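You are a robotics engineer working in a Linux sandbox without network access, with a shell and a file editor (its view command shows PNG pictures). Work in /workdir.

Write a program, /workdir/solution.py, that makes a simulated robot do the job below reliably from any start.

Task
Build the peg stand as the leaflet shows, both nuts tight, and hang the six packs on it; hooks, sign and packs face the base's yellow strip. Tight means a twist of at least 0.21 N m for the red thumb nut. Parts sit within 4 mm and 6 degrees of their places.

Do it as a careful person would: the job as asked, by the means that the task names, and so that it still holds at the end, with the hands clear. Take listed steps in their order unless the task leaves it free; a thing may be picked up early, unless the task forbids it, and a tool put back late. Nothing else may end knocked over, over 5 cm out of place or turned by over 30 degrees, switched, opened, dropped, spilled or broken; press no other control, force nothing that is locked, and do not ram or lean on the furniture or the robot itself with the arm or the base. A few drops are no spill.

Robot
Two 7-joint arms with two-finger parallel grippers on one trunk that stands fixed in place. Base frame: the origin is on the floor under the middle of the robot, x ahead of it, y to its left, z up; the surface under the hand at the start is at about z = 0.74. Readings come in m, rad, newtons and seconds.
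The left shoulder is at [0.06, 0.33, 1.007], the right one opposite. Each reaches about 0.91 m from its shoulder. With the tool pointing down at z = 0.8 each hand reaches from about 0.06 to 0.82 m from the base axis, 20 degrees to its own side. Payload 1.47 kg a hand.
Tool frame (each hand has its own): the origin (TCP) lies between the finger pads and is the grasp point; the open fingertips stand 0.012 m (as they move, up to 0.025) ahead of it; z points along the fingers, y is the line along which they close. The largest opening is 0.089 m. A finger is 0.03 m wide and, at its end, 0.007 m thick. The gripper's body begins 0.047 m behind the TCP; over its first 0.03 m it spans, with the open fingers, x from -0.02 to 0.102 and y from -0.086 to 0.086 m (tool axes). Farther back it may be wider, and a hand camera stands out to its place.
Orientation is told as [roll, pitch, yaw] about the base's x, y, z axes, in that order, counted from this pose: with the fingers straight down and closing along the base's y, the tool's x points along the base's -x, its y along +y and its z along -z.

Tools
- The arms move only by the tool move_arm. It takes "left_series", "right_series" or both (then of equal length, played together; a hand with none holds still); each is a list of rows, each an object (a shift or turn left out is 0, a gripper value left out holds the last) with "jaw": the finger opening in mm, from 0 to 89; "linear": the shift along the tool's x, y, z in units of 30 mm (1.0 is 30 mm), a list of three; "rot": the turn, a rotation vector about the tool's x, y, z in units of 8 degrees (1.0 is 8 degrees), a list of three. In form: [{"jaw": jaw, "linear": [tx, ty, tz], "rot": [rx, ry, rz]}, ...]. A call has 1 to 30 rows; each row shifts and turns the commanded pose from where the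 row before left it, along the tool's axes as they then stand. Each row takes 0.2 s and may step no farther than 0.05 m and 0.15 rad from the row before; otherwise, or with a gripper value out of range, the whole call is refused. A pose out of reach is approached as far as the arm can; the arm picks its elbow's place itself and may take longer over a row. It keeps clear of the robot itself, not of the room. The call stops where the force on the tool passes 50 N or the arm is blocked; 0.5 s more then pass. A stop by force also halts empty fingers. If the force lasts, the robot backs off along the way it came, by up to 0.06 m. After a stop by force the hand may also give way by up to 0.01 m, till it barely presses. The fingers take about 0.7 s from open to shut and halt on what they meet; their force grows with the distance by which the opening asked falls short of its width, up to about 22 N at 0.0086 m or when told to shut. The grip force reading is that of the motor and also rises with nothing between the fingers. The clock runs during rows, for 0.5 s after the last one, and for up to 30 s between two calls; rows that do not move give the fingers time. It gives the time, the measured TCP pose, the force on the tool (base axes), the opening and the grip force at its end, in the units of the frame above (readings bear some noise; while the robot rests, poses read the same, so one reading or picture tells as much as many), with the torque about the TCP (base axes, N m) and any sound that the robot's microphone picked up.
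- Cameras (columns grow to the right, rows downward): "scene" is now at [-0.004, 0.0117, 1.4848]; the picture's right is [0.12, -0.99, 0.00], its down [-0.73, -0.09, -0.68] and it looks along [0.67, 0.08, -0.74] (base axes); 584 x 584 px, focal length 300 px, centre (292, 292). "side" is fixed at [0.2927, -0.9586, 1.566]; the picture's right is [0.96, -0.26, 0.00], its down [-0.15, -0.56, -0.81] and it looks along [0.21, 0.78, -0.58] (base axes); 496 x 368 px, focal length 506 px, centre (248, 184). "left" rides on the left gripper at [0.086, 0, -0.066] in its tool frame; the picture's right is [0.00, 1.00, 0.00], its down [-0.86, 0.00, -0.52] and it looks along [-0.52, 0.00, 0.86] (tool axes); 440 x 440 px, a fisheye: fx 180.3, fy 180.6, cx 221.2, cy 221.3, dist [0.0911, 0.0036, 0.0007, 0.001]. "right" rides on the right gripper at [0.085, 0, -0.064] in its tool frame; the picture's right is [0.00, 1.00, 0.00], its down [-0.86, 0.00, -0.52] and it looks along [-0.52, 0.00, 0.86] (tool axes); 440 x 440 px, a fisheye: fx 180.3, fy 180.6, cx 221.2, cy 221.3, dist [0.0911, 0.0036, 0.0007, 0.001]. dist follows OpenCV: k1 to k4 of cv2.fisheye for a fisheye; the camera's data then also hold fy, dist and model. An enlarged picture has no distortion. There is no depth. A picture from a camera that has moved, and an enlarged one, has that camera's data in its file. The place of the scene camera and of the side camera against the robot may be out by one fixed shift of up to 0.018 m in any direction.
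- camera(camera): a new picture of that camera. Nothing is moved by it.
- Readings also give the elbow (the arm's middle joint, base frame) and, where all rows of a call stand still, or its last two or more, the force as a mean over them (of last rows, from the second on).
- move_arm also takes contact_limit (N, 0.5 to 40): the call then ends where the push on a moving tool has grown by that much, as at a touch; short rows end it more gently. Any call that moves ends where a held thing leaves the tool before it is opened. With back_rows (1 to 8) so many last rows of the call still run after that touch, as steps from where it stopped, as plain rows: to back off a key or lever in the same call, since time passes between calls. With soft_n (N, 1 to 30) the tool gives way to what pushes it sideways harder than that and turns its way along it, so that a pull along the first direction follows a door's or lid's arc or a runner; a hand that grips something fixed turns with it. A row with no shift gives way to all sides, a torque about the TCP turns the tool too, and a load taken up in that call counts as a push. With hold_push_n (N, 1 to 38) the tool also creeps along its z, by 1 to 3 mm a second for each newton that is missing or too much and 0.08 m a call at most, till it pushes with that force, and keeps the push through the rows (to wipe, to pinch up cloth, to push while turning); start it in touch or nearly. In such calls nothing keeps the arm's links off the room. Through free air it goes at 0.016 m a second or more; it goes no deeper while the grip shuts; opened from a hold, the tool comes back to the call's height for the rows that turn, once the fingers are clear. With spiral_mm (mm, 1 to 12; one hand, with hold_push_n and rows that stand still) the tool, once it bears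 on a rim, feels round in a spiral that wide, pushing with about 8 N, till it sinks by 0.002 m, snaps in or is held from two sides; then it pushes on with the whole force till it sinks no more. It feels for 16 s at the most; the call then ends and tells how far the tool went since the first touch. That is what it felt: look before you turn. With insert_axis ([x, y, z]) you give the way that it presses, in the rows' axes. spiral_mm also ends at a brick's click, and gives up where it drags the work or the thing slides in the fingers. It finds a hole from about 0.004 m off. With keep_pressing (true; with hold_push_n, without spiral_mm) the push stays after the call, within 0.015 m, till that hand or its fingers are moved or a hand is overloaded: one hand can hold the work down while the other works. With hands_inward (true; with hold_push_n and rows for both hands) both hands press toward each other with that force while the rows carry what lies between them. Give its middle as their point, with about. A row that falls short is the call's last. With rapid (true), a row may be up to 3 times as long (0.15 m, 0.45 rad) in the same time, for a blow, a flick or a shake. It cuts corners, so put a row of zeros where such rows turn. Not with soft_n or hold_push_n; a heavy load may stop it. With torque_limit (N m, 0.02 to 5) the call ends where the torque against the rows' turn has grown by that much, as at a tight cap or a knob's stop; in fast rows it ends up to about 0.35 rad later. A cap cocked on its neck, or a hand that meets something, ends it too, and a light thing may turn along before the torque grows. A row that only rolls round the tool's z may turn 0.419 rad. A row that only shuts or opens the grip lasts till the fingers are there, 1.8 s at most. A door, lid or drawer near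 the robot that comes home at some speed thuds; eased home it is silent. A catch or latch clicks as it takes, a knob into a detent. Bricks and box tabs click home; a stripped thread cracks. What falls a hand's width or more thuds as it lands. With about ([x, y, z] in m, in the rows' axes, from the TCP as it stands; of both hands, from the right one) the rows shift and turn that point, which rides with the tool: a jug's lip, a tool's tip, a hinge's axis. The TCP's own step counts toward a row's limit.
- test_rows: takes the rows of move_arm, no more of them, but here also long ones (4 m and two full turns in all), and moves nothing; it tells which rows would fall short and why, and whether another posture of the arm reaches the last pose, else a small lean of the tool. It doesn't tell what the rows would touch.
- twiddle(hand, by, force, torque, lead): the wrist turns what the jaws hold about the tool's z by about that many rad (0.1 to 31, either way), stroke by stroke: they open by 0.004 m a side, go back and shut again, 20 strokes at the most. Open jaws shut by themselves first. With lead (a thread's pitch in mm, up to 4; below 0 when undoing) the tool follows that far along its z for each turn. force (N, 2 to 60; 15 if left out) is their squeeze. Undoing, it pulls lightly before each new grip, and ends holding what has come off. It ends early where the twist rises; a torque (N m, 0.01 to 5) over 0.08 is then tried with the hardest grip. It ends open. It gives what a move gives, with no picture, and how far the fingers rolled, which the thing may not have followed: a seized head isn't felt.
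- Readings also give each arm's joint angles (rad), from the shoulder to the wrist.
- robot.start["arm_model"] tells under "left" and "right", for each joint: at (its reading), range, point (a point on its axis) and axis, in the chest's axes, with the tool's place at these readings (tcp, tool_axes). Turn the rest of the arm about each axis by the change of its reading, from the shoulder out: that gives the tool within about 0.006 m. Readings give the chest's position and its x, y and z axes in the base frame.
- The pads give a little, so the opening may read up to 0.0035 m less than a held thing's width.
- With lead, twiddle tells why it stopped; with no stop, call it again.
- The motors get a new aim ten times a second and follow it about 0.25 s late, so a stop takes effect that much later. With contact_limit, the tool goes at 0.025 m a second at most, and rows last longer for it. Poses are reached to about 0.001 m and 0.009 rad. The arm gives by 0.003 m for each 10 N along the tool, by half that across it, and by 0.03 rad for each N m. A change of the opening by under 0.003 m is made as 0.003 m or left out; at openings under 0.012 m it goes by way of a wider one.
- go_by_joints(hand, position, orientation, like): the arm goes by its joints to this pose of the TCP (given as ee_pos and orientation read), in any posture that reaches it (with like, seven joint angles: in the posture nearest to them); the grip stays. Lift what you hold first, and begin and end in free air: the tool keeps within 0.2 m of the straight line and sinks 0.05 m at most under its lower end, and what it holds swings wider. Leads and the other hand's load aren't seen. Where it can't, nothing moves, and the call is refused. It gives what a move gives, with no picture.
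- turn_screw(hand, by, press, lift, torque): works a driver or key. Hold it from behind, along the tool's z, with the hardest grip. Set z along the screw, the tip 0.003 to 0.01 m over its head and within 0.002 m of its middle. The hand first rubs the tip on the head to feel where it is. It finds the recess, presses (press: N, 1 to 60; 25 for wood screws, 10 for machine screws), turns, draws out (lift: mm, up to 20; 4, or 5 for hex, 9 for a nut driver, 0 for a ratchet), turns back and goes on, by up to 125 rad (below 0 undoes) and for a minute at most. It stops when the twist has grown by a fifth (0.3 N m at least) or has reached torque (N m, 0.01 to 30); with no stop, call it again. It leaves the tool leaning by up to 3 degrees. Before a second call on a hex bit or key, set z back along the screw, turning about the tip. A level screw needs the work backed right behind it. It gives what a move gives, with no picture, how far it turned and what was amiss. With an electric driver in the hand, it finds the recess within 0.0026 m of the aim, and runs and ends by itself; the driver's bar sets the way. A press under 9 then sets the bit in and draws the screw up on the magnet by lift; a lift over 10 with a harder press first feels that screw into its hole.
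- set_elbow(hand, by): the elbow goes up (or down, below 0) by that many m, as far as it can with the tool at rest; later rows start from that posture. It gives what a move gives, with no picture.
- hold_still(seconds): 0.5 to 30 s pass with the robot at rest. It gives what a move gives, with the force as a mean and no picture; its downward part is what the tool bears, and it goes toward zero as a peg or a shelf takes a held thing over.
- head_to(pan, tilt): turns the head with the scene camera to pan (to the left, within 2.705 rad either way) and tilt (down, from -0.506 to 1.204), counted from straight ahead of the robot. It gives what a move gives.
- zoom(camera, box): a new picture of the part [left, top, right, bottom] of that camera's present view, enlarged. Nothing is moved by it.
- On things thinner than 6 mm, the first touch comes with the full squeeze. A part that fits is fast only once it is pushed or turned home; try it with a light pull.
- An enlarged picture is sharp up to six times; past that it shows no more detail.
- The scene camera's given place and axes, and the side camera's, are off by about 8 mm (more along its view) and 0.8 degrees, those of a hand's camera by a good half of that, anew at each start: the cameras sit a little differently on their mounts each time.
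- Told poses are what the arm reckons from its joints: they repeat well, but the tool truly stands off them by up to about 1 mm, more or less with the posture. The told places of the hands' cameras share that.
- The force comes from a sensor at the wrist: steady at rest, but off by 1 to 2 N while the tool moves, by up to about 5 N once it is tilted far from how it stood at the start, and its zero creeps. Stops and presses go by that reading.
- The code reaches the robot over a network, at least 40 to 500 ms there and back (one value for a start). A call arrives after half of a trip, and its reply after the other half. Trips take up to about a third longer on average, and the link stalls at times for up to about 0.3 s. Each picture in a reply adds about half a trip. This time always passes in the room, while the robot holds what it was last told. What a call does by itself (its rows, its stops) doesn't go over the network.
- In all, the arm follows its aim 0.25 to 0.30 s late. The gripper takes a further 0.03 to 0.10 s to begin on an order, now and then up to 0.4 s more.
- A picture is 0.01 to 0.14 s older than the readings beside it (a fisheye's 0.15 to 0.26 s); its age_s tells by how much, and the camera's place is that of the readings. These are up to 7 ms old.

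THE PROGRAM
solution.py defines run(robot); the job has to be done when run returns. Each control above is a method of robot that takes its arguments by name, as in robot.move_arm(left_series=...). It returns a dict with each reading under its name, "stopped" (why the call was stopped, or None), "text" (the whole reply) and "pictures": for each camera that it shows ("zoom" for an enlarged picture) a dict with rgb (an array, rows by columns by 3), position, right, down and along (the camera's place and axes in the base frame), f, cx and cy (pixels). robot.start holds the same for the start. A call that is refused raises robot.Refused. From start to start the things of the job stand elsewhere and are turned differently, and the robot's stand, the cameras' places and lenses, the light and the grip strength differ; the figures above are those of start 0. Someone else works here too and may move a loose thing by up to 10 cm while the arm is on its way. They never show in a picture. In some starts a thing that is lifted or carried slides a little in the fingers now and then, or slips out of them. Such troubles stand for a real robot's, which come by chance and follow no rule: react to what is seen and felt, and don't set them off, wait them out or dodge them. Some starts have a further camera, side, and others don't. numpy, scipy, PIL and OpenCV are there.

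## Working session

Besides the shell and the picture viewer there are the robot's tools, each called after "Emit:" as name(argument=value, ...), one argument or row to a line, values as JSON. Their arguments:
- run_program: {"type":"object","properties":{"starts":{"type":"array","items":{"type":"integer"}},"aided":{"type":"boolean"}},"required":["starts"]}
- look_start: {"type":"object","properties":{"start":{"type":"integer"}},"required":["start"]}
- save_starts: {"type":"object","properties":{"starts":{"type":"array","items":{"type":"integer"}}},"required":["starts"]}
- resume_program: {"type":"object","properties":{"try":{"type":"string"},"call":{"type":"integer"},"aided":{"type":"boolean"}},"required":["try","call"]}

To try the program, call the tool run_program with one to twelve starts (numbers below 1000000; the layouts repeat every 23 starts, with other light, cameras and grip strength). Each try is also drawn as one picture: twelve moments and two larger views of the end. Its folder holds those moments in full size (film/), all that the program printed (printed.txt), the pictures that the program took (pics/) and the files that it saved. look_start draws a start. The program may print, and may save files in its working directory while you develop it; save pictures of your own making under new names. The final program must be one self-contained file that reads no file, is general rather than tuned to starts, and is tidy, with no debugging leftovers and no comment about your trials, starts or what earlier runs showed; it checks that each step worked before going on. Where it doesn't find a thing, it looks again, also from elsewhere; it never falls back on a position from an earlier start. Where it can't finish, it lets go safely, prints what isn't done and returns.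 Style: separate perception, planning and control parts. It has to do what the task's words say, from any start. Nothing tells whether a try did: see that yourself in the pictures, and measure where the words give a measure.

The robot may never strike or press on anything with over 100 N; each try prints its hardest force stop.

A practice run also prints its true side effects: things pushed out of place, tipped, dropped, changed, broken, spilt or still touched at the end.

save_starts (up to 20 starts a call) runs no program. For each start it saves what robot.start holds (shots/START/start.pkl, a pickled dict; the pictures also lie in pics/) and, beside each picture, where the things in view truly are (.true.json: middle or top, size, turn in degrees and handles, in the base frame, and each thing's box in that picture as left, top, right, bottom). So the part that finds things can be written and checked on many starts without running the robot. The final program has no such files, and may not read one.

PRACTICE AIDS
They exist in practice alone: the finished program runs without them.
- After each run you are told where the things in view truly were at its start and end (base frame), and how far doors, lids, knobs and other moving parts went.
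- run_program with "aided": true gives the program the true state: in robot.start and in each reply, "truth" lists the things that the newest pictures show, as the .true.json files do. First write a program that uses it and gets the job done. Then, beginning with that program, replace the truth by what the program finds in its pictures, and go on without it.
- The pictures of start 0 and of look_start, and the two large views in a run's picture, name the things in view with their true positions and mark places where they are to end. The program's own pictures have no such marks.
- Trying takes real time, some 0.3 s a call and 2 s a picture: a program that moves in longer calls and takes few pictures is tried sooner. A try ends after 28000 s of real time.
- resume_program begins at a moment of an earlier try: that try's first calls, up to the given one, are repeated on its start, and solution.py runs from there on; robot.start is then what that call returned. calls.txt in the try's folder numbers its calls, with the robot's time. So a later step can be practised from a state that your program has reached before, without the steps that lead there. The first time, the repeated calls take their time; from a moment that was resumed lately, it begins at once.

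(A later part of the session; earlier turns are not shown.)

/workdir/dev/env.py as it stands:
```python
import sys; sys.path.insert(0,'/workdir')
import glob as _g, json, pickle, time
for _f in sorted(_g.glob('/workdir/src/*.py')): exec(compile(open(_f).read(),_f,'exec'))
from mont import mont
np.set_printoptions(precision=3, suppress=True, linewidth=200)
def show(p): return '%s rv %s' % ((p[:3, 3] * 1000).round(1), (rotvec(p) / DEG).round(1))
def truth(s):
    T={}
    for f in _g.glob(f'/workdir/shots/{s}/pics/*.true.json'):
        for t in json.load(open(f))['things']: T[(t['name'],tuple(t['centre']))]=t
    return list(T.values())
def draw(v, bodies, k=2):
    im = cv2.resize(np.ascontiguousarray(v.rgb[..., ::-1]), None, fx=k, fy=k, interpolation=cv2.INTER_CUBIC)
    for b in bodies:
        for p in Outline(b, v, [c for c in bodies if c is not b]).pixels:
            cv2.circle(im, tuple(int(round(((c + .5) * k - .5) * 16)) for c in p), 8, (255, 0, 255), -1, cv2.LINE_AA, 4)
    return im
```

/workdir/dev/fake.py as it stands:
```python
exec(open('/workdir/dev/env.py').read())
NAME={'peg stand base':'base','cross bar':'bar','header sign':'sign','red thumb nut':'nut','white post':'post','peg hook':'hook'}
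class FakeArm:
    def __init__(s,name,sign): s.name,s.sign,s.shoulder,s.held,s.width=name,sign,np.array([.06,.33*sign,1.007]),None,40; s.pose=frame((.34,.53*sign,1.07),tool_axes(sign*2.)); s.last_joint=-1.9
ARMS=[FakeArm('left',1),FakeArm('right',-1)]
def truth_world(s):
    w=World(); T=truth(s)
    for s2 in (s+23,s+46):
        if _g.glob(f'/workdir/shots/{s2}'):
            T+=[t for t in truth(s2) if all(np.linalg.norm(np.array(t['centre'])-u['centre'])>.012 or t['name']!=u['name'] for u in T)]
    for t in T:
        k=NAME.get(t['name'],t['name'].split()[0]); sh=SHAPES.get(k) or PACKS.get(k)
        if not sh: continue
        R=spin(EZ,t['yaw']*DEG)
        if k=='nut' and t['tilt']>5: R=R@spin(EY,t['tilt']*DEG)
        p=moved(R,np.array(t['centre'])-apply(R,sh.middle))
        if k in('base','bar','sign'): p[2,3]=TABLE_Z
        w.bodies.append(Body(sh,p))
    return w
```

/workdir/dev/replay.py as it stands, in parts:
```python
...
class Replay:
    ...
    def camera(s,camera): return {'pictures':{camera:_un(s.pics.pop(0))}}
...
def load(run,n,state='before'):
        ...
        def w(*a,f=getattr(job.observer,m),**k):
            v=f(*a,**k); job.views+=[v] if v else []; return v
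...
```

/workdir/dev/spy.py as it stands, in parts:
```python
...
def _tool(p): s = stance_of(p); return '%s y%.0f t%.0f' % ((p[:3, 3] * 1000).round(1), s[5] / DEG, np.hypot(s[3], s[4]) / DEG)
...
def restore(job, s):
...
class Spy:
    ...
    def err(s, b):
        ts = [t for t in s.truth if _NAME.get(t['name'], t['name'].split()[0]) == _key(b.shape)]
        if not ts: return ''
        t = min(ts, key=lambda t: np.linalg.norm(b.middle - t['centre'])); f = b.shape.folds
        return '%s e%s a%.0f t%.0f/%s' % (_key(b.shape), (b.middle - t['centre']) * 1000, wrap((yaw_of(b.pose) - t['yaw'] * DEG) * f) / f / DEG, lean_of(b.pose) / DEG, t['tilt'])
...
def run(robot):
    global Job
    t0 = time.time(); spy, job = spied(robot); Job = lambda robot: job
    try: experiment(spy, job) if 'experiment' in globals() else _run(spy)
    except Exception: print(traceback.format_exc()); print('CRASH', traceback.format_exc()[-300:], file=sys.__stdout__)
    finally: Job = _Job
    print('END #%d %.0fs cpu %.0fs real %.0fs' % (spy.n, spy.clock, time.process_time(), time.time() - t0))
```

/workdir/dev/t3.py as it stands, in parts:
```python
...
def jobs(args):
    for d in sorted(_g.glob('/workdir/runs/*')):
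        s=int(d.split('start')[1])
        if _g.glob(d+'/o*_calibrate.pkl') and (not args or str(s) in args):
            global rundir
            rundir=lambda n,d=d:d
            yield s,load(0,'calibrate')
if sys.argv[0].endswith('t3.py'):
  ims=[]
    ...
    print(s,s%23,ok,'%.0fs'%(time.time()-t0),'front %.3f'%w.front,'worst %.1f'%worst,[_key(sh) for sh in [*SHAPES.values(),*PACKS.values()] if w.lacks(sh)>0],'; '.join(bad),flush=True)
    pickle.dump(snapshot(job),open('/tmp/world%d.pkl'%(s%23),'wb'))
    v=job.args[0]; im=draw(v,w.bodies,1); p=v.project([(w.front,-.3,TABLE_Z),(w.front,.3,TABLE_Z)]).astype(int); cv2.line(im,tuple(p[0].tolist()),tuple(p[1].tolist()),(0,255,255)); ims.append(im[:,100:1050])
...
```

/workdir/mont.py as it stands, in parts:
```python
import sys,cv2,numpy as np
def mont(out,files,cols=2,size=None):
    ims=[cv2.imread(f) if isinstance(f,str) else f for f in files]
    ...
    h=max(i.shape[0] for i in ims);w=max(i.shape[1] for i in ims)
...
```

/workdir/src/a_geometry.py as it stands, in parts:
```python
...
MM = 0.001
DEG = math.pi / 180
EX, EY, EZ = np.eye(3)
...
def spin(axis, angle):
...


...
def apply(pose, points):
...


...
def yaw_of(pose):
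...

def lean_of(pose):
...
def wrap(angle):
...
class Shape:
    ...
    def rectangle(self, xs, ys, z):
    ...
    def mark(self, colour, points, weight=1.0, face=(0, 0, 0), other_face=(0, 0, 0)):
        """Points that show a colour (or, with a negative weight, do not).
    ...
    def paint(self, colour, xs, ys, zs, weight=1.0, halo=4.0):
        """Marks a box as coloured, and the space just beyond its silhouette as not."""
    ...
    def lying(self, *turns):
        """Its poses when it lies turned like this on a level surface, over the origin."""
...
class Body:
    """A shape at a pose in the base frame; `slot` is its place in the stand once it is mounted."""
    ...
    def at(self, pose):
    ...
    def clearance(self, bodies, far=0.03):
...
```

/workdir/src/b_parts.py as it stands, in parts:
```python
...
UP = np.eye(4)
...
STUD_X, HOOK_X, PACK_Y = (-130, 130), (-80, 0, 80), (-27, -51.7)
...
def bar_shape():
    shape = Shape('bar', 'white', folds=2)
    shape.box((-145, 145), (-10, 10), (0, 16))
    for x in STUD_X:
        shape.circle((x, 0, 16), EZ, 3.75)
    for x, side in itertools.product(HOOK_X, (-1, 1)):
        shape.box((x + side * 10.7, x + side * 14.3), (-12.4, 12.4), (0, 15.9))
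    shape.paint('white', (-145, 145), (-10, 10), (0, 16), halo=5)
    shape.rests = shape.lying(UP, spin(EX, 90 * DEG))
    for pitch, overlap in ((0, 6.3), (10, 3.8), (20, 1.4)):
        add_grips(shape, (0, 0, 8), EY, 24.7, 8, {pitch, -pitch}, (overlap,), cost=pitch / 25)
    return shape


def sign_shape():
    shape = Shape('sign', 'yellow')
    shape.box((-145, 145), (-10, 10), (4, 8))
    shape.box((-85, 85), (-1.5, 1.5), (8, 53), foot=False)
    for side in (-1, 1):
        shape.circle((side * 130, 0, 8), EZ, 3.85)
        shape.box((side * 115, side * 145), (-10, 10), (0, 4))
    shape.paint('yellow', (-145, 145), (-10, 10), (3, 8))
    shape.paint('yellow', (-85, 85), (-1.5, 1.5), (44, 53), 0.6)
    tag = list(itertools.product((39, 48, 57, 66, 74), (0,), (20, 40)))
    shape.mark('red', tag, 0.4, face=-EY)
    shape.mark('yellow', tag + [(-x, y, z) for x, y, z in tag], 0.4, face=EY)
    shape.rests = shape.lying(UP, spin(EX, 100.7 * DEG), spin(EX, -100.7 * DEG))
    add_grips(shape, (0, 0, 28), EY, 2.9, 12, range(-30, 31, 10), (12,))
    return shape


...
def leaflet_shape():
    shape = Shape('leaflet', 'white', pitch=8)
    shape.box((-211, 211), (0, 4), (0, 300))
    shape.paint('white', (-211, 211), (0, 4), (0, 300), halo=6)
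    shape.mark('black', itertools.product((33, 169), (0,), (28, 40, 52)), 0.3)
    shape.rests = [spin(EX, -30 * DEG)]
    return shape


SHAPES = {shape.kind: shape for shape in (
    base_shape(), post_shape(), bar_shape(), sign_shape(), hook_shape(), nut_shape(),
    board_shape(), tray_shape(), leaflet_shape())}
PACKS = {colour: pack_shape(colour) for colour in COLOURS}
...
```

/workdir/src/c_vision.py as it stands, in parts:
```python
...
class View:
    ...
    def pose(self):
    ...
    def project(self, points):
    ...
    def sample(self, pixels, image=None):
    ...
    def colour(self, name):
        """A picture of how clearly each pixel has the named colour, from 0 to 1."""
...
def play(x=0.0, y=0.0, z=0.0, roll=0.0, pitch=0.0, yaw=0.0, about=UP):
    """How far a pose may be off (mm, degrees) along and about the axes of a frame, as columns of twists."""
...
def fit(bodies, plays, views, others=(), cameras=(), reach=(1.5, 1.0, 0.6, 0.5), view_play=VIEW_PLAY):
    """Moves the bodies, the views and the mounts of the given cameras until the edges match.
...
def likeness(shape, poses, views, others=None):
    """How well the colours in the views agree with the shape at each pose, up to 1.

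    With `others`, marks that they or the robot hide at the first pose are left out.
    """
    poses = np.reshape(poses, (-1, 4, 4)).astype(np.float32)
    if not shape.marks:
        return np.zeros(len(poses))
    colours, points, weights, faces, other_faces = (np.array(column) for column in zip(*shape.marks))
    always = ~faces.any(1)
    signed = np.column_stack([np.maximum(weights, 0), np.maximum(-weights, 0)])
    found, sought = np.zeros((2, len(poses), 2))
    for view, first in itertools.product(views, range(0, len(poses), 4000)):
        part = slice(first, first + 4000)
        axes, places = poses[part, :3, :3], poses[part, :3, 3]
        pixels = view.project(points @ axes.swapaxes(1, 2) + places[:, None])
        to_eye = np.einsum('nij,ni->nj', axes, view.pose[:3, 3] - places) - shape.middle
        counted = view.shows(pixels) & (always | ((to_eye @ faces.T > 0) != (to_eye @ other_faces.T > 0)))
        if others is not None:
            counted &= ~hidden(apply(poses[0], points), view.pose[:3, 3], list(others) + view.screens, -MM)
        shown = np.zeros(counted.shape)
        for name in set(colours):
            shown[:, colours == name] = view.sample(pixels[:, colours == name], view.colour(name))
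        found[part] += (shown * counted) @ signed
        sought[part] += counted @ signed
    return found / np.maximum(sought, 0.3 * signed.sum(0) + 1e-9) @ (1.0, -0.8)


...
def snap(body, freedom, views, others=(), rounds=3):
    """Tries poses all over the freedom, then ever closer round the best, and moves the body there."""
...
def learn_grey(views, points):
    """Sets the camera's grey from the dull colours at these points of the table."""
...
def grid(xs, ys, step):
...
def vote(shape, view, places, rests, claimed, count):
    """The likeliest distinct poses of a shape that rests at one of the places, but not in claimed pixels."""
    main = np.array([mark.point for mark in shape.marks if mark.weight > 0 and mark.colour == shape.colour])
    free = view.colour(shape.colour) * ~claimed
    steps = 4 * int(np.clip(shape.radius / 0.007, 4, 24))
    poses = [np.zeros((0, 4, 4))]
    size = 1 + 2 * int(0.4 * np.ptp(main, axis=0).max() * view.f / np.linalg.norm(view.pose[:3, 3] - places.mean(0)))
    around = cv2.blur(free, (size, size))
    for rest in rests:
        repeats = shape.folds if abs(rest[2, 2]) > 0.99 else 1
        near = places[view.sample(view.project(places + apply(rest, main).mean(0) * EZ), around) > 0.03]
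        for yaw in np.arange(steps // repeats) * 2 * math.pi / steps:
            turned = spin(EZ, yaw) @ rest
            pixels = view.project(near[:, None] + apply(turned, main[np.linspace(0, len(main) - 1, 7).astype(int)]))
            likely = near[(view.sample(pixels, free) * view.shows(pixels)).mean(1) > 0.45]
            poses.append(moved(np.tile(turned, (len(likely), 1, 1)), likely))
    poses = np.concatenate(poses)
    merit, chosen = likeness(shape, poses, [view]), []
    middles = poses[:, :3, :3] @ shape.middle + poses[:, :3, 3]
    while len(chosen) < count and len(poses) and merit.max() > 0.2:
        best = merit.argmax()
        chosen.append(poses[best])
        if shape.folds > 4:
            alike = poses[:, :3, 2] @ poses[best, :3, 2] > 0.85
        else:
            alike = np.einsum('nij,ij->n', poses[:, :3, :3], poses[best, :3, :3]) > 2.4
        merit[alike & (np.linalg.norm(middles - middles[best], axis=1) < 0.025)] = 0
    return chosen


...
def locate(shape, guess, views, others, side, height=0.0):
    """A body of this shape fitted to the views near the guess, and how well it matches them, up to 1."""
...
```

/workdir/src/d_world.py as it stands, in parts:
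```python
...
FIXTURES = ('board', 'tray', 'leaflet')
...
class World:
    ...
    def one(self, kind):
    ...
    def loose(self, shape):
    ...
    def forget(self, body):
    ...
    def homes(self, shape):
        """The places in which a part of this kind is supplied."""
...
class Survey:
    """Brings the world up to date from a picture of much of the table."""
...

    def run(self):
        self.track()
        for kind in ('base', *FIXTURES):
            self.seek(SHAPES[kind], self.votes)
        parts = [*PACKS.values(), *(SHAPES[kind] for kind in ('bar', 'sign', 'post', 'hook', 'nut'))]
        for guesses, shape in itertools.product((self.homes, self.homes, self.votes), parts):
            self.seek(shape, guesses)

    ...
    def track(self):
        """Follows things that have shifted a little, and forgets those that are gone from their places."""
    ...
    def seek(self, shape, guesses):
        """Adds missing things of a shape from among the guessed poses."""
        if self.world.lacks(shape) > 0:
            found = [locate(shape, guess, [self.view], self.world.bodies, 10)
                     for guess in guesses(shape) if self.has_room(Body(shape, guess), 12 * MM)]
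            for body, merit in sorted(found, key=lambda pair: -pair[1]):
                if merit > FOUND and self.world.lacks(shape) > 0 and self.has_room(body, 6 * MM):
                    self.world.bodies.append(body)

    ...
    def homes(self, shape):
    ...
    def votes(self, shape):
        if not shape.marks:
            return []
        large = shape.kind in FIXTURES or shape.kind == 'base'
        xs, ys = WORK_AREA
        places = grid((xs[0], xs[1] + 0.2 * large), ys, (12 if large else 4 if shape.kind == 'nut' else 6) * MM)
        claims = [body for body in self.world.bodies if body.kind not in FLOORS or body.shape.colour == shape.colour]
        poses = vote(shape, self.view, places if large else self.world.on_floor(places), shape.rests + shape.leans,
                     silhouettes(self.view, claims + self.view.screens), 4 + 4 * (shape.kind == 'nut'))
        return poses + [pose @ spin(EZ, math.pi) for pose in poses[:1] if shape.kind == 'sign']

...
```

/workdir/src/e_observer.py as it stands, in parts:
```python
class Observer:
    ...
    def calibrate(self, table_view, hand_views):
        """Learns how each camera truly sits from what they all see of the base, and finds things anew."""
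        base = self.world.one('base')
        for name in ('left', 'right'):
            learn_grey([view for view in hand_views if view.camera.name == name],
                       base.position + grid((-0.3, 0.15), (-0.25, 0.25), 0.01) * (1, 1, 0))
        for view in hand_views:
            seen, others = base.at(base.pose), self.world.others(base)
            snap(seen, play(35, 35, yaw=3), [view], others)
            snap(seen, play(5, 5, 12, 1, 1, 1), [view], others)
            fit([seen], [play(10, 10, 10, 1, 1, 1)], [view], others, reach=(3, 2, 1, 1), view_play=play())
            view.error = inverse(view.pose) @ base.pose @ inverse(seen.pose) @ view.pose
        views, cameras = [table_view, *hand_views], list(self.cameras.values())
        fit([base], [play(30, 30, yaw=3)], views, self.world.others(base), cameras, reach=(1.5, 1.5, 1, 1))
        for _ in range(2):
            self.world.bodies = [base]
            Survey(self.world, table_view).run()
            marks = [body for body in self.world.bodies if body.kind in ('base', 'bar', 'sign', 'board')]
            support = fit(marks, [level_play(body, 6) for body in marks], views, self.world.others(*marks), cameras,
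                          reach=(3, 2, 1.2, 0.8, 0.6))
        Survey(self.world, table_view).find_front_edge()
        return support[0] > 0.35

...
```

View /tmp/a.png

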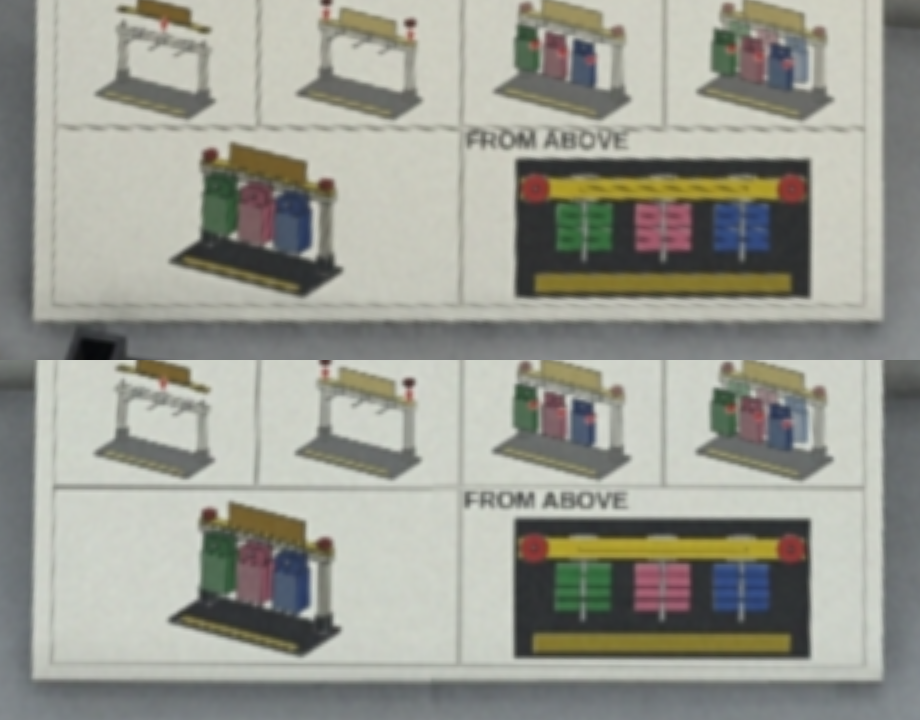

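```bash
cd /workdir && python3 - <<'EOF'
import re
def sub(f,a,b,n=1):
    s=open(f).read(); assert s.count(a)>=1,(f,a); open(f,'w').write(s.replace(a,b) if n==0 else s.replace(a,b,n))
open('dev/ed.py','w').write('''def sub(f,a,b,n=1):
    import glob
    f=glob.glob('/workdir/src/%s*.py'%f)[0] if len(f)==1 else f
    s=open(f).read(); assert s.count(a)>=1,(f,a); assert n==0 or s.count(a)==1,('many',f,a); open(f,'w').write(s.replace(a,b))
def between(f,a,b,new):
    import glob
    f=glob.glob('/workdir/src/%s*.py'%f)[0] if len(f)==1 else f
    s=open(f).read(); i=s.index(a); j=s.index(b,i+1) if b else len(s); open(f,'w').write(s[:i]+new+s[j:])
''')
exec(open('dev/ed.py').read())
sub('b',"""    shape.paint('white', (-211, 211), (0, 4), (0, 300), halo=6)
    shape.mark('black', itertools.product((33, 169), (0,), (28, 40, 52)), 0.3)
""","""    shape.rectangle((28, 175), (0, 0), 12)
    shape.mark('white', itertools.product((-200, -160, -35, 10, 195), (0,), (12, 45, 80)))
    shape.mark('white', itertools.product((-222, 222), (0,), (15, 45)), -0.5)
    shape.mark('white', itertools.product((-180, -60, 60, 180), (0,), (-12,)), -0.5)
    shape.mark('black', itertools.product((38, 165), (0,), (35, 50)), 0.6)
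    shape.mark('yellow', itertools.product((60, 140), (0,), (19, 66)), 0.3)
""")
sub('b',"    shape.rectangle((28, 175), (0, 0), 12)\n","")
sub('c',"""    if not shape.marks:
        return body, support
    return body, (support + 2 * likeness(shape, body.pose, views, others)[0]) / 3
""","""    merit = (support + 2 * likeness(shape, body.pose, views, others)[0]) / 3
    return body, max(merit, support) if shape.kind in ('post', 'hook') else merit
""")
sub('d',"""            for body, merit in sorted(found, key=lambda pair: -pair[1]):""","""            for body, merit in sorted(found, key=lambda pair: 0.08 * min(lean_of(pair[0].pose), 1) - pair[1]):""")
EOF
python3 dev/t3.py
```

```text
0 0 True 9s front 0.401 worst 3.3 ['sign'] 
231 1 True 10s front 0.401 worst 3.1 [] 
232 2 True 9s front 0.358 worst 3.8 [] 
234 4 True 10s front 0.259 worst 3.9 [] green e[ 3.8 -1.3 -0. ] a1 t1/0; pink e[ 3.9 -2.5 -0. ] a1 t0/0; blue e[ 4.3 -2.1 -0. ] a0 t1/0; sign e[ 0.7 -1.7  0.5] a-179 t0/0
235 5 True 10s front 0.248 worst 3.9 [] 
236 6 True 9s front 0.357 worst 3.7 [] 
237 7 True 10s front 0.350 worst 0.0 [] base e[  4.8 -14.5   0. ] a-0 t0/0; green e[  3.1 -15.2  -0. ] a-0 t0/0; green e[  3.4 -16.9  -0. ] a-0 t0/0; pink e[  2.6 -15.4  -0. ] a0 t0/0; pink e[  3.4 -15.5  -0.1] a-1 t1/0; blue e[  3.3 -16.3  -0. ] a-0 t1/0; blue e[  2.7 -15.5  -0. ] a-0 t0/0; post e[  4.9 -13.3   0.5] a6 t0/0; post e[  5.7 -12.9   0.5] a-3 t0/0; hook e[  3.4 -13.2   0.5] a-2 t3/1; hook e[  4.9 -13.    0.5] a-2 t1/1; hook e[  5.3 -12.2   0.5] a-2 t1/1; bar e[  3.3 -13.4   0. ] a-1 t0/0; sign e[  3.9 -14.1   0.5] a-1 t0/0; nut e[  6.8 -13.3  -0. ] a-1 t2/0; nut e[  5.7 -14.1   0.9] a-2 t2/0
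239 9 True 10s front 0.256 worst 3.0 [] nut e[-3.1 -0.5  2.6] a7 t4/0
240 10 True 10s front 0.409 worst 3.2 [] nut e[-7.9 -3.4  7.5] a-9 t111/180
241 11 True 10s front 0.403 worst 3.3 [] hook e[3.6 2.9 0.4] a-0 t1/1; hook e[3.8 3.3 0.5] a-1 t1/1; bar e[-3.4  1.7  4.4] a-0 t90/0; nut e[ 4.1  3.7 -0.8] a-7 t22/24
242 12 True 10s front 0.404 worst 3.3 [] 
```

```bash
cd /workdir && python3 - <<'EOF'
exec(open('/workdir/dev/env.py').read())
for s in (3,4,7,0,23,46):
    print(s,[(t['name'][:10],t['centre'],t['yaw']) for t in truth(s) if t['name'] in('peg stand base','header sign')])
EOF
ls runs/017_start237; grep -h "truly" runs/017_start237/*.txt | cut -c1-400; head -c 600 runs/017_start234/log.txt
```

```text
3 [('peg stand ', [0.651, 0.001, 0.762], -101.0), ('header sig', [0.5, 0.059, 0.766], -86.0)]
4 [('peg stand ', [0.553, 0.037, 0.762], -92.0), ('header sig', [0.402, -0.003, 0.766], -107.0)]
7 [('peg stand ', [0.634, -0.045, 0.762], -70.0), ('header sig', [0.475, -0.023, 0.766], -88.0)]
0 [('peg stand ', [0.657, 0.067, 0.762], -90.0), ('header sig', [0.786, 0.082, 0.766], -87.0)]
23 [('peg stand ', [0.657, 0.067, 0.762], -90.0), ('header sig', [0.786, 0.082, 0.766], -87.0)]
46 [('peg stand ', [0.657, 0.067, 0.762], -90.0), ('header sig', [0.786, 0.082, 0.766], -87.0)]
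calls.txt
film
film.png
log.txt
o0005_first_survey.pkl
o0032_calibrate.pkl
pics
printed.txt
solution.py
start.pkl
   #3 5s R 12  [ 339.4 -529.9 1070.1] y-76 t0 F[-0.4  0.4 -0.1] w88.9 j7=-1.8  
   #5 8s L 10  [ 339.9  530.  1069.8] y76 t0 F[ 0.   0.1 -0.1] w88.9 j7=-1.9  
 o0005 first_survey 7.6s  lack ['leaflet'] 
   #10 21s L 17  [478.4  11.3 937.4] y15 t0 F[0.3 0.3 0. ] w88.9 j7=-2.3  
   #13 25s L 12  [575.2 -38.1 940.5] y110 t0 F[ 0.1  0.2 -0.1] w88.9 j7=-0.8  
   #16 30s L 18  [574.7  97.5 940.1] y-110 t0 F[-0.3 -0.3  0.1] w88.9 j7=1.2  
   #19 34s L 15  [ 339.9  531.6 1068.1] y-50 t1 F[-0.1  0.2  0.5] w88.9 j7=1.2  
   #21 39s R 18  [479.1  49.7 940.4] y-15 t1 F[-0.3  0.1 -0.1] w88.9 j7=-2.3  
   #
```

```bash
cd /workdir && cat > /tmp/l2.py <<'EOF'
exec(open('/workdir/dev/t3.py').read().replace("sys.argv[0].endswith('t3.py')","False"))
for s,job in jobs(sys.argv[1:]):
    job.spy.truth=truth(s%23); print(job.spy.err(job.world.one('base')))
    job.redo(); print(job.spy.err(job.world.one('base')))
    for n,c in job.observer.cameras.items(): print(n,show(c.mount))
    for v in job.args[1]: print(v.camera.name,show(v.error),_tool(v.told))
    mont('/tmp/a.png',[draw(v,job.world.bodies,1.3) for v in job.args[1]],3)
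EOF
python3 /tmp/l2.py 237
```

```text
base e[ 9.4 18.3  0. ] a0 t0/0
base e[  4.8 -14.5   0. ] a-0 t0/0
scene [12.2  5.8 -0.9] rv [-0.1  0.2  0.4]
left [-5.7  3.5  5.7] rv [ 0.4 -0.3  0.9]
right [ 2.9  3.6 -6.6] rv [0.1 0.1 0.1]
left [ 0.2 -0.1 -0.1] rv [ 0.  0. -0.] [ 489.4  -66.7 1007.6] y-75 t31
left [-0.1 -0.1 -0. ] rv [ 0. -0. -0.] [ 645.7 -121.  1006.3] y20 t31
left [-0.   0.1  0.1] rv [-0. -0.  0.] [ 694.2  126.3 1006.8] y160 t31
right [0.1 0.2 0.2] rv [-0.  0.  0.] [ 491.3   15.8 1004. ] y-105 t31
right [-0.2 -0.1 -0. ] rv [ 0. -0. -0.] [ 662.9   93.6 1006.8] y160 t31
right [ 0.1 -0.1 -0.2] rv [ 0.  0. -0.] [ 697.2 -176.2 1006.7] y20 t31
```

Emit:
save_starts(
  starts=[231,232,234,235,236,237,239,240,241,242],
)

```text
shots/231: start.pkl, pics/000_scene.true.json, pics/000_right.true.json, pics/000_left.true.json, pics/000_side.true.json
shots/232: start.pkl, pics/000_scene.true.json, pics/000_right.true.json, pics/000_left.true.json, pics/000_side.true.json
shots/234: start.pkl, pics/000_scene.true.json, pics/000_right.true.json, pics/000_left.true.json, pics/000_side.true.json
shots/235: start.pkl, pics/000_scene.true.json, pics/000_right.true.json, pics/000_left.true.json, pics/000_side.true.json
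shots/236: start.pkl, pics/000_scene.true.json, pics/000_right.true.json, pics/000_left.true.json, pics/000_side.true.json
shots/237: start.pkl, pics/000_scene.true.json, pics/000_right.true.json, pics/000_left.true.json, pics/000_side.true.json
shots/239: start.pkl, pics/000_scene.true.json, pics/000_right.true.json, pics/000_left.true.json, pics/000_side.true.json
shots/240: start.pkl, pics/000_scene.true.json, pics/000_right.true.json, pics/000_left.true.json, pics/000_side.true.json
shots/241: start.pkl, pics/000_scene.true.json, pics/000_right.true.json, pics/000_left.true.json, pics/000_side.true.json
shots/242: start.pkl, pics/000_scene.true.json, pics/000_right.true.json, pics/000_left.true.json, pics/000_side.true.json
```

```bash
cd /workdir && python3 - <<'EOF'
exec(open('/workdir/dev/env.py').read())
for s in (231,232,234,235,236,237,239,240,241,242):
    print(s,[[(t['centre'][:2],t['yaw']) for t in truth(k) if t['name'] in('peg stand base','header sign')] for k in (s,s%23)])
EOF
```

```text
231 [[([0.679, 0.015], 106.0), ([0.538, 0.069], -90.0)], [([0.679, 0.015], 106.0), ([0.538, 0.069], -90.0)]]
232 [[([0.611, 0.037], -3.0), ([0.37, 0.0], 91.0)], [([0.611, 0.037], -3.0), ([0.37, 0.0], 91.0)]]
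234 [[([0.553, 0.037], -92.0), ([0.402, -0.003], -107.0)], [([0.553, 0.037], -92.0), ([0.402, -0.003], -107.0)]]
235 [[([0.532, 0.02], 79.0), ([0.401, 0.006], -92.0)], [([0.532, 0.02], 79.0), ([0.401, 0.006], -92.0)]]
236 [[([0.628, 0.067], 92.0), ([0.502, 0.053], -99.0)], [([0.628, 0.067], 92.0), ([0.502, 0.053], -99.0)]]
237 [[([0.634, -0.045], -70.0), ([0.475, -0.023], -88.0)], [([0.634, -0.045], -70.0), ([0.475, -0.023], -88.0)]]
239 [[([0.551, 0.085], -75.0), ([0.392, 0.069], -88.0)], [([0.551, 0.085], -75.0), ([0.392, 0.069], -88.0)]]
240 [[([0.696, 0.053], -81.0), ([0.517, 0.054], -96.0)], [([0.696, 0.053], -81.0), ([0.517, 0.054], -96.0)]]
241 [[([0.701, 0.036], -100.0), ([0.542, 0.073], -90.0)], [([0.701, 0.036], -100.0), ([0.542, 0.073], -90.0)]]
242 [[([0.719, 0.044], -83.0), ([0.576, 0.044], 86.0)], [([0.719, 0.044], -83.0), ([0.576, 0.044], 86.0)]]
```

View /tmp/a.png

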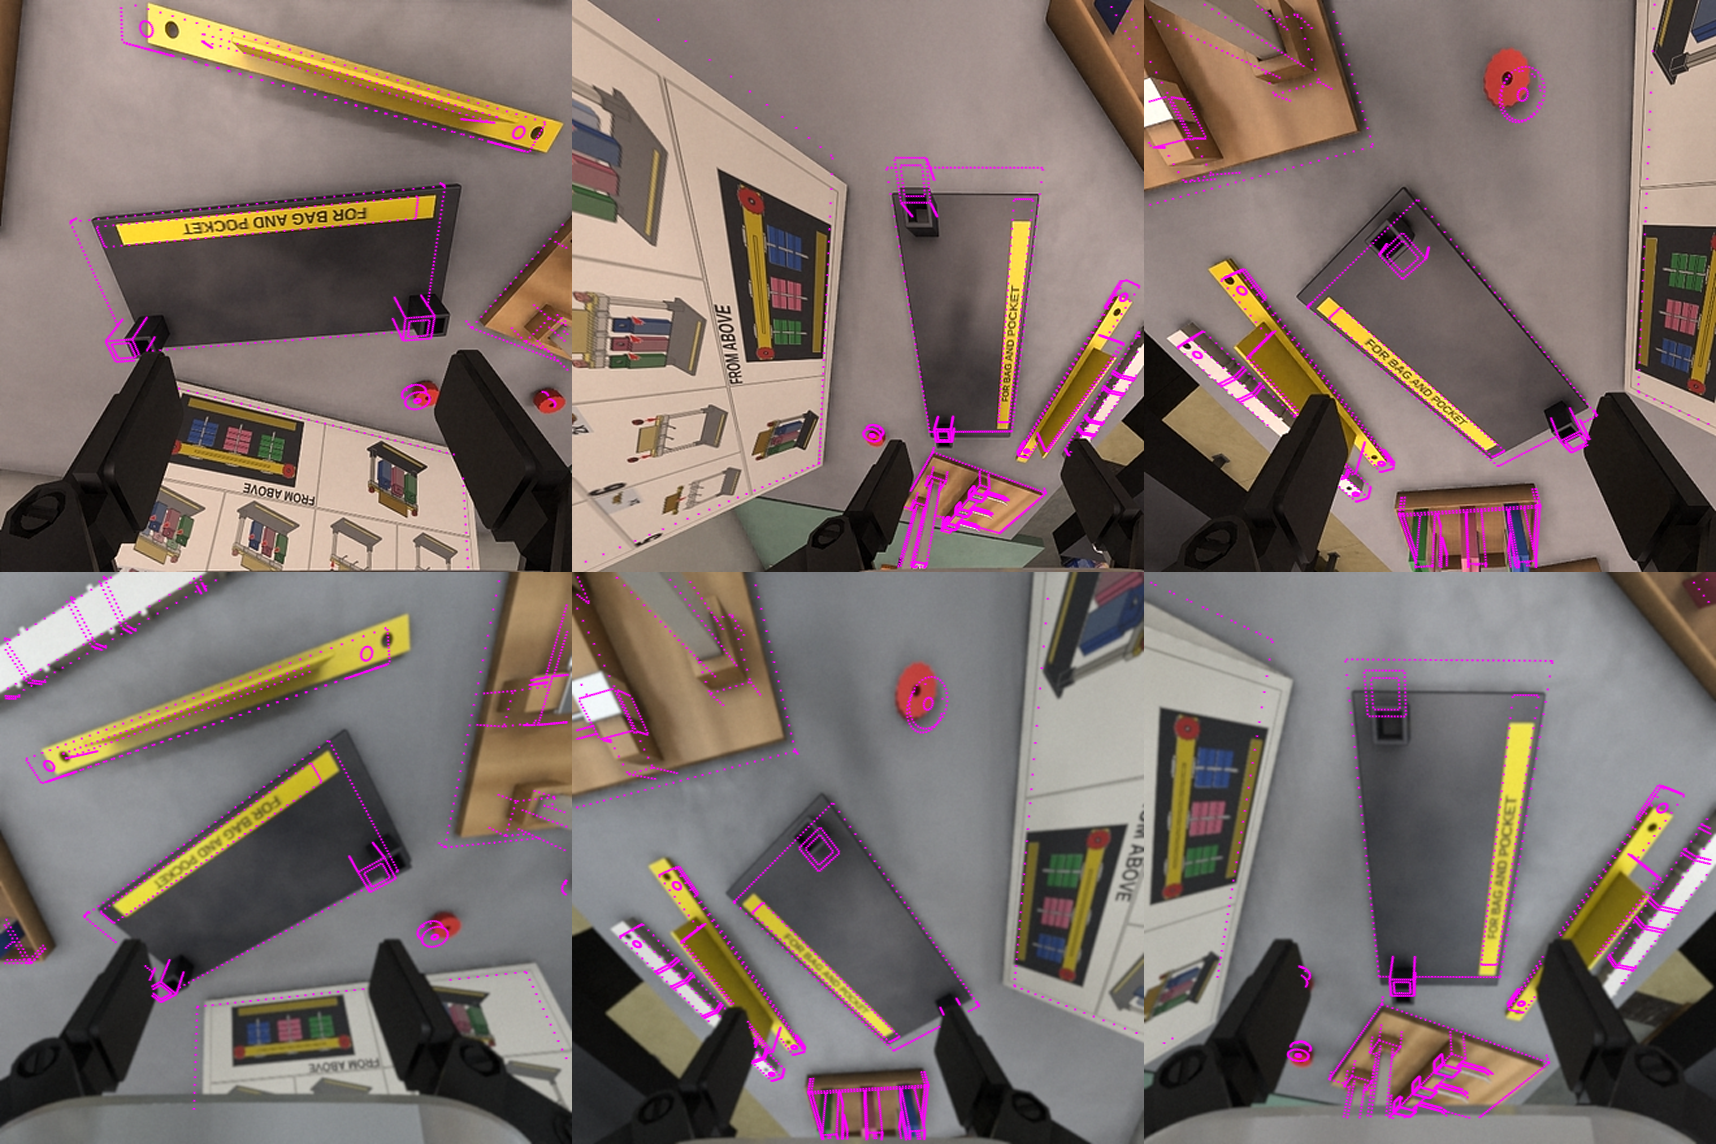

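```bash
cd /workdir && cat > /tmp/l2.py <<'EOF'
exec(open('/workdir/dev/t3.py').read().replace("sys.argv[0].endswith('t3.py')","False"))
for s,job in jobs(sys.argv[1:]):
    job.spy.truth=truth(s%23); print(s, job.spy.err(job.world.one('base')))
    base=job.world.one('base'); hand_views=job.args[1]
    for name in ('left', 'right'):
        learn_grey([view for view in hand_views if view.camera.name == name], base.position + grid((-0.3, 0.15), (-0.25, 0.25), 0.01) * (1, 1, 0))
    for view in hand_views:
        seen, others = base.at(base.pose), job.world.others(base)
        snap(seen, play(35, 35, yaw=3), [view], others); a=job.spy.err(seen)
        snap(seen, play(5, 5, 12, 1, 1, 1), [view], others)
        r=fit([seen], [play(10, 10, 10, 1, 1, 1)], [view], others, reach=(3, 2, 1, 1), view_play=play())
        print('  ',a,job.spy.err(seen),'%.2f %.2f'%(r[0],likeness(seen.shape,seen.pose,[view],others)[0]))
EOF
python3 /tmp/l2.py 237 234 241
```

```text
234 base e[-3.4 -6.8  0. ] a0 t0/0
   base e[4.4 3.6 0. ] a-0 t0/0 base e[ 8.9  0.3 -9.9] a0 t0/0 0.73 0.77
   base e[-0.3 -4.   0. ] a1 t0/0 base e[-0.8  1.7 -3.6] a0 t0/0 0.69 0.59
   base e[-1.9 -8.7  0. ] a-0 t0/0 base e[-3.9 -8.9 -7.1] a0 t1/0 0.88 0.61
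   base e[-3.6 -0.7  0. ] a0 t0/0 base e[-1.6 -0.9 -2.1] a0 t0/0 0.90 0.66
   base e[1.4 1.  0. ] a-0 t0/0 base e[ 1.   0.6 -0.9] a0 t0/0 0.94 0.67
   base e[ 1.9 -4.1  0. ] a-0 t0/0 base e[ 1.  -3.6 -1.5] a-0 t0/0 0.96 0.77
237 base e[ 9.4 18.3  0. ] a0 t0/0
   base e[-5.2  5.2  0. ] a0 t0/0 base e[-4.6  5.2  0.2] a0 t0/0 0.90 0.71
   base e[-4.8 -6.6  0. ] a0 t0/0 base e[-4.5 -6.   1.9] a0 t0/0 0.94 0.67
   base e[7.4 0.7 0. ] a1 t0/0 base e[7.9 0.  2.2] a1 t0/0 0.93 0.50
   base e[-1.6 -3.7  0. ] a0 t0/0 base e[ -0.2  -2.6 -11.2] a-0 t0/0 0.84 0.85
   base e[-7.1 14.5  0. ] a-1 t0/0 base e[-3.5  2.1 -6. ] a-1 t1/0 0.68 0.42
   base e[ 7.9 -6.7  0. ] a0 t0/0 base e[ 4.2 -2.2 -8. ] a-1 t1/0 0.72 0.45
241 base e[ 19.5 -12.7   0. ] a-0 t0/0
   base e[-0.7 -4.7  0. ] a-1 t0/0 base e[-2.  -3.1  7.9] a-1 t1/0 0.88 0.81
   base e[ 4.7 -1.3  0. ] a-1 t0/0 base e[ 4.6 -2.5  7.9] a-1 t0/0 0.94 0.69
   base e[-0.6  5.7  0. ] a-1 t0/0 base e[-0.4  5.5  8.9] a-1 t1/0 0.93 0.65
   base e[5.6 8.8 0. ] a-1 t0/0 base e[-1.4  4.4  9.3] a-1 t0/0 0.89 0.77
   base e[ 4.3 -4.5  0. ] a-1 t0/0 base e[3.2 2.2 9.7] a-1 t0/0 0.94 0.72
   base e[-1.2  0.7  0. ] a-1 t0/0 base e[-1.1 -3.3 11.9] a-1 t1/0 0.90 0.77
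```

```bash
cd /workdir && python3 - <<'EOF'
exec(open('dev/ed.py').read())
sub('d',"""    def run(self):
        self.track()
        for kind in ('base', *FIXTURES):""","""    def run(self):
        self.track()
        self.complete()

    def complete(self):
        \"\"\"Looks for all that is missing, the large things first.\"\"\"
        for kind in ('base', *FIXTURES):""")
sub('d',"""            found = [locate(shape, guess, [self.view], self.world.bodies, 10)
""","""            side = 8 if guesses == self.homes else 9 + shape.radius / MM / 14
            found = [locate(shape, guess, [self.view], self.world.bodies, side)
""")
sub('e',"""        for view in hand_views:
            seen, others""","""        views, cameras = [table_view, *hand_views], list(self.cameras.values())
        for view in views:
            seen, others""")
sub('e',"""        views, cameras = [table_view, *hand_views], list(self.cameras.values())
        fit([base]""","""        fit([base]""")
sub('e',"""            Survey(self.world, table_view).run()
            marks""","""            Survey(self.world, table_view).complete()
            marks""")
sub('b',"""    shape.paint('white', (-145, 145), (-10, 10), (0, 16), halo=5)
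""","""    shape.paint('white', (-145, 145), (-10, 10), (0, 16), halo=5)
    shape.mark('white', [(x, 0, 16) for x in STUD_X], -0.3)
""")
EOF
cat > /tmp/l3.py <<'EOF'
exec(open('/workdir/dev/t3.py').read().replace("sys.argv[0].endswith('t3.py')","False"))
for s,job in jobs(sys.argv[2:]):
    job.spy.truth=truth(s%23); job.redo(); w=job.world; v=job.args[0]; sh=SHAPES.get(sys.argv[1]) or PACKS[sys.argv[1]]
    for b in w.loose(sh): w.forget(b)
    S=Survey(w,v)
    for g in S.homes(sh)+S.votes(sh):
        b,m=locate(sh,g,[v],w.bodies,18); print(s,job.spy.err(Body(sh,g)),'%.2f'%likeness(sh,g,[v])[0],'room %.0f'%(1000*b.clearance(w.bodies)),'->',job.spy.err(b),'%.2f %.2f'%(m,likeness(sh,b.pose,[v],w.bodies)[0]))
EOF
python3 /tmp/l3.py sign 0 234;python3 /tmp/l3.py bar 241 232
```

```text
0 sign e[ 26.  -58.  -19.6] a1 t101/0 0.52 room -20 -> sign e[ 23.6 -54.8 -19.6] a2 t101/0 0.61 0.64
0 sign e[ 14.   50.  -19.6] a-179 t101/0 0.49 room -3 -> sign e[ 13.8  28.9 -19.6] a-179 t101/0 0.49 0.52
0 sign e[ 20.   62.  -19.6] a-3 t101/0 0.49 room -9 -> sign e[ 17.1  60.6 -19.6] a-2 t101/0 0.51 0.52
0 sign e[ 20.   -4.  -19.6] a1 t101/0 0.49 room -13 -> sign e[ 20.6   4.6 -19.6] a-0 t101/0 0.49 0.49
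0 sign e[ 26.  -58.  -19.6] a-179 t101/0 0.37 room -20 -> sign e[ 23.6 -54.8 -19.6] a-178 t101/0 0.48 0.44
234 sign e[ 2.  -3.   0.5] a180 t0/0 0.65 room 30 -> sign e[ 0.7 -1.7  0.5] a-179 t0/0 0.77 0.72
234 sign e[ 2.  -3.   0.5] a-0 t0/0 0.64 room 30 -> sign e[ 0.7 -1.7  0.5] a1 t0/0 0.77 0.72
234 sign e[14.  39.   0.5] a180 t0/0 0.58 room 21 -> sign e[14.5 45.8  0.5] a-179 t0/0 0.51 0.57
234 sign e[-10.  -33.    0.5] a180 t0/0 0.53 room 30 -> sign e[ -4.5 -19.    0.5] a-179 t0/0 0.51 0.54
234 sign e[ 2.  -3.   0.5] a-0 t0/0 0.64 room 30 -> sign e[ 0.7 -1.7  0.5] a1 t0/0 0.77 0.72
232 bar e[1.  2.  4.4] a3 t90/0 0.65 room 22 -> bar e[-2.8  0.4  4.4] a1 t90/0 0.64 0.69
232 bar e[  1.  -40.    4.4] a-2 t90/0 0.65 room 23 -> bar e[  4.3 -55.1   4.4] a0 t90/0 0.41 0.53
232 bar e[7. 2. 0.] a3 t0/0 0.64 room 21 -> bar e[1.  0.2 0. ] a0 t0/0 0.72 0.74
232 bar e[1.  2.  4.4] a-2 t90/0 0.61 room 22 -> bar e[-1.   0.3  4.4] a0 t90/0 0.68 0.75
241 bar e[-254.  -453.     4.4] a19 t90/0 0.69 room 30 -> bar e[-255.9 -455.9    4.4] a14 t90/0 0.45 0.66
241 bar e[4.  3.  4.4] a-4 t90/0 0.67 room 30 -> bar e[-2.2  2.   4.4] a-1 t90/0 0.67 0.75
241 bar e[-224.  -519.     4.4] a23 t90/0 0.62 room 30 -> bar e[-238.9 -521.6    4.4] a15 t90/0 0.50 0.73
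241 bar e[-236.  -483.     4.4] a27 t90/0 0.62 room 30 -> bar e[-227.4 -504.2    4.4] a31 t90/0 0.49 0.72
```

```bash
cd /workdir && cat > /tmp/l4.py <<'EOF'
exec(open('/workdir/dev/t3.py').read().replace("sys.argv[0].endswith('t3.py')","False"))
ims=[]
for s,job in jobs(sys.argv[1:]):
    restore(job,pickle.load(open('/tmp/world%d.pkl'%(s%23),'rb')))
    v=job.args[0]; b=job.world.one('sign')
    if not b: continue
    t=[t for t in truth(s%23) if t['name']=='header sign'][0]
    P=b.pose if abs(wrap(yaw_of(b.pose)-t['yaw']*DEG))<1 else b.pose@spin(EZ,math.pi)
    X,Z=np.meshgrid(np.arange(-100,100,.5),np.arange(60,0,-.5))
    px=v.project(apply(P,np.stack([X,0*X,Z],-1).reshape(-1,3)*MM)); im=v.sample(px).reshape(*X.shape,3)
    m=np.stack([0*X]+[255*v.sample(px,v.colour(c)).reshape(X.shape) for c in('yellow','red')],-1)
    ims+=[im.astype(np.uint8)[...,::-1],m.astype(np.uint8)]
    q=v.project(apply(P,np.array([(40,0,38),(-40,0,47)])*MM)); print(s,[v.sample(q,c).round(2).tolist() for c in v.hsv])
mont('/tmp/a.png',ims,4)
EOF
python3 /tmp/l4.py
```

```text
231 [[3.9700000286102295, 53.38999938964844], [0.6899999976158142, 0.8399999737739563], [0.9900000095367432, 1.2200000286102295]]
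232 [[52.2599983215332, 52.95000076293945], [0.9100000262260437, 0.9100000262260437], [1.149999976158142, 1.1200000047683716]]
234 [[3.680000066757202, 52.40999984741211], [0.6499999761581421, 0.800000011920929], [0.9399999976158142, 1.2100000381469727]]
235 [[4.519999980926514, 52.599998474121094], [0.6800000071525574, 0.8199999928474426], [1.0399999618530273, 1.2999999523162842]]
236 [[3.0299999713897705, 52.38999938964844], [0.6800000071525574, 0.8399999737739563], [1.0199999809265137, 1.2200000286102295]]
237 [[2.700000047683716, 52.9900016784668], [0.6700000166893005, 0.8299999833106995], [0.9100000262260437, 1.090000033378601]]
239 [[5.110000133514404, 54.02000045776367], [0.6899999976158142, 0.8299999833106995], [1.0199999809265137, 1.159999966621399]]
240 [[3.4100000858306885, 53.09000015258789], [0.699999988079071, 0.8399999737739563], [0.9300000071525574, 1.1200000047683716]]
241 [[3.8299999237060547, 52.619998931884766], [0.6899999976158142, 0.8500000238418579], [0.9599999785423279, 1.1699999570846558]]
242 [[52.22999954223633, 52.77000045776367], [0.8600000143051147, 0.8600000143051147], [1.2300000190734863, 1.2300000190734863]]
```

View /tmp/a.png

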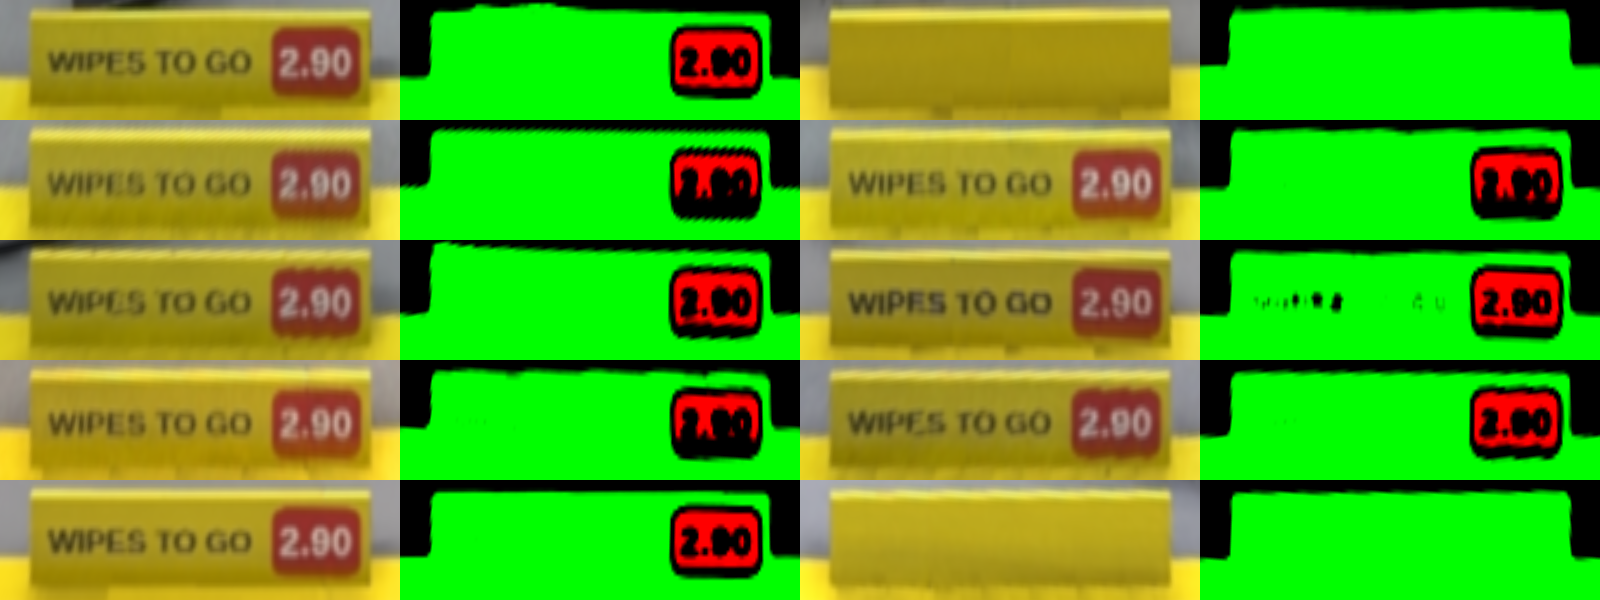

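```bash
cd /workdir && python3 - <<'EOF'
exec(open('dev/ed.py').read())
between('b',"    tag = list(itertools","    shape.rests = shape.lying(UP, spin(EX, 100.7","""    tag = list(itertools.product((44, 58, 72), (0,), (20, 29, 38)))
    shape.mark('red', [(x, 0, 40) for x in (44, 58, 72)], 0.3, face=-EY)
    shape.mark('yellow', tag, -0.5, face=-EY)
    shape.mark('yellow', [(-x, y, z) for x, y, z in tag], 0.6, face=EY)
""")
sub('c',"""    merit, chosen = likeness(shape, poses, [view]), []
""","""    merit, chosen = likeness(shape, poses, [view]) + 0.12 * (poses[:, 2, 2] > 0.99), []
""")
sub('d',"4 + 4 * (shape.kind == 'nut'))","4 if large else 8)")
EOF
python3 dev/t3.py
```

```text
0 0 True 10s front 0.400 worst 3.4 [] 
231 1 True 10s front 0.401 worst 2.1 [] 
232 2 True 10s front 0.358 worst 3.1 [] nut e[ 4.8  1.3 -2.3] a-4 t23/25
234 4 True 10s front 0.259 worst 3.9 [] green e[ 3.9 -1.5 -0. ] a-0 t1/0; pink e[ 3.9 -2.5 -0. ] a1 t0/0; blue e[ 4.3 -2.1 -0. ] a0 t1/0
235 5 True 10s front 0.248 worst 1.6 [] nut e[ 2.5 -0.1  2.6] a-3 t23/0
236 6 True 10s front 0.357 worst 3.8 [] 
237 7 True 10s front 0.344 worst 2.6 [] post e[ 0.3 -0.6  0.5] a5 t1/0
239 9 True 10s front 0.256 worst 3.0 [] 
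240 10 True 9s front 0.409 worst 3.1 [] nut e[-7.9 -3.4  7.5] a-9 t111/180
241 11 True 10s front 0.404 worst 3.8 [] hook e[3.6 2.8 0.4] a-0 t2/1; nut e[ 5.   4.5 -2.2] a-7 t22/24
242 12 True 11s front 0.404 worst 3.5 [] 
```

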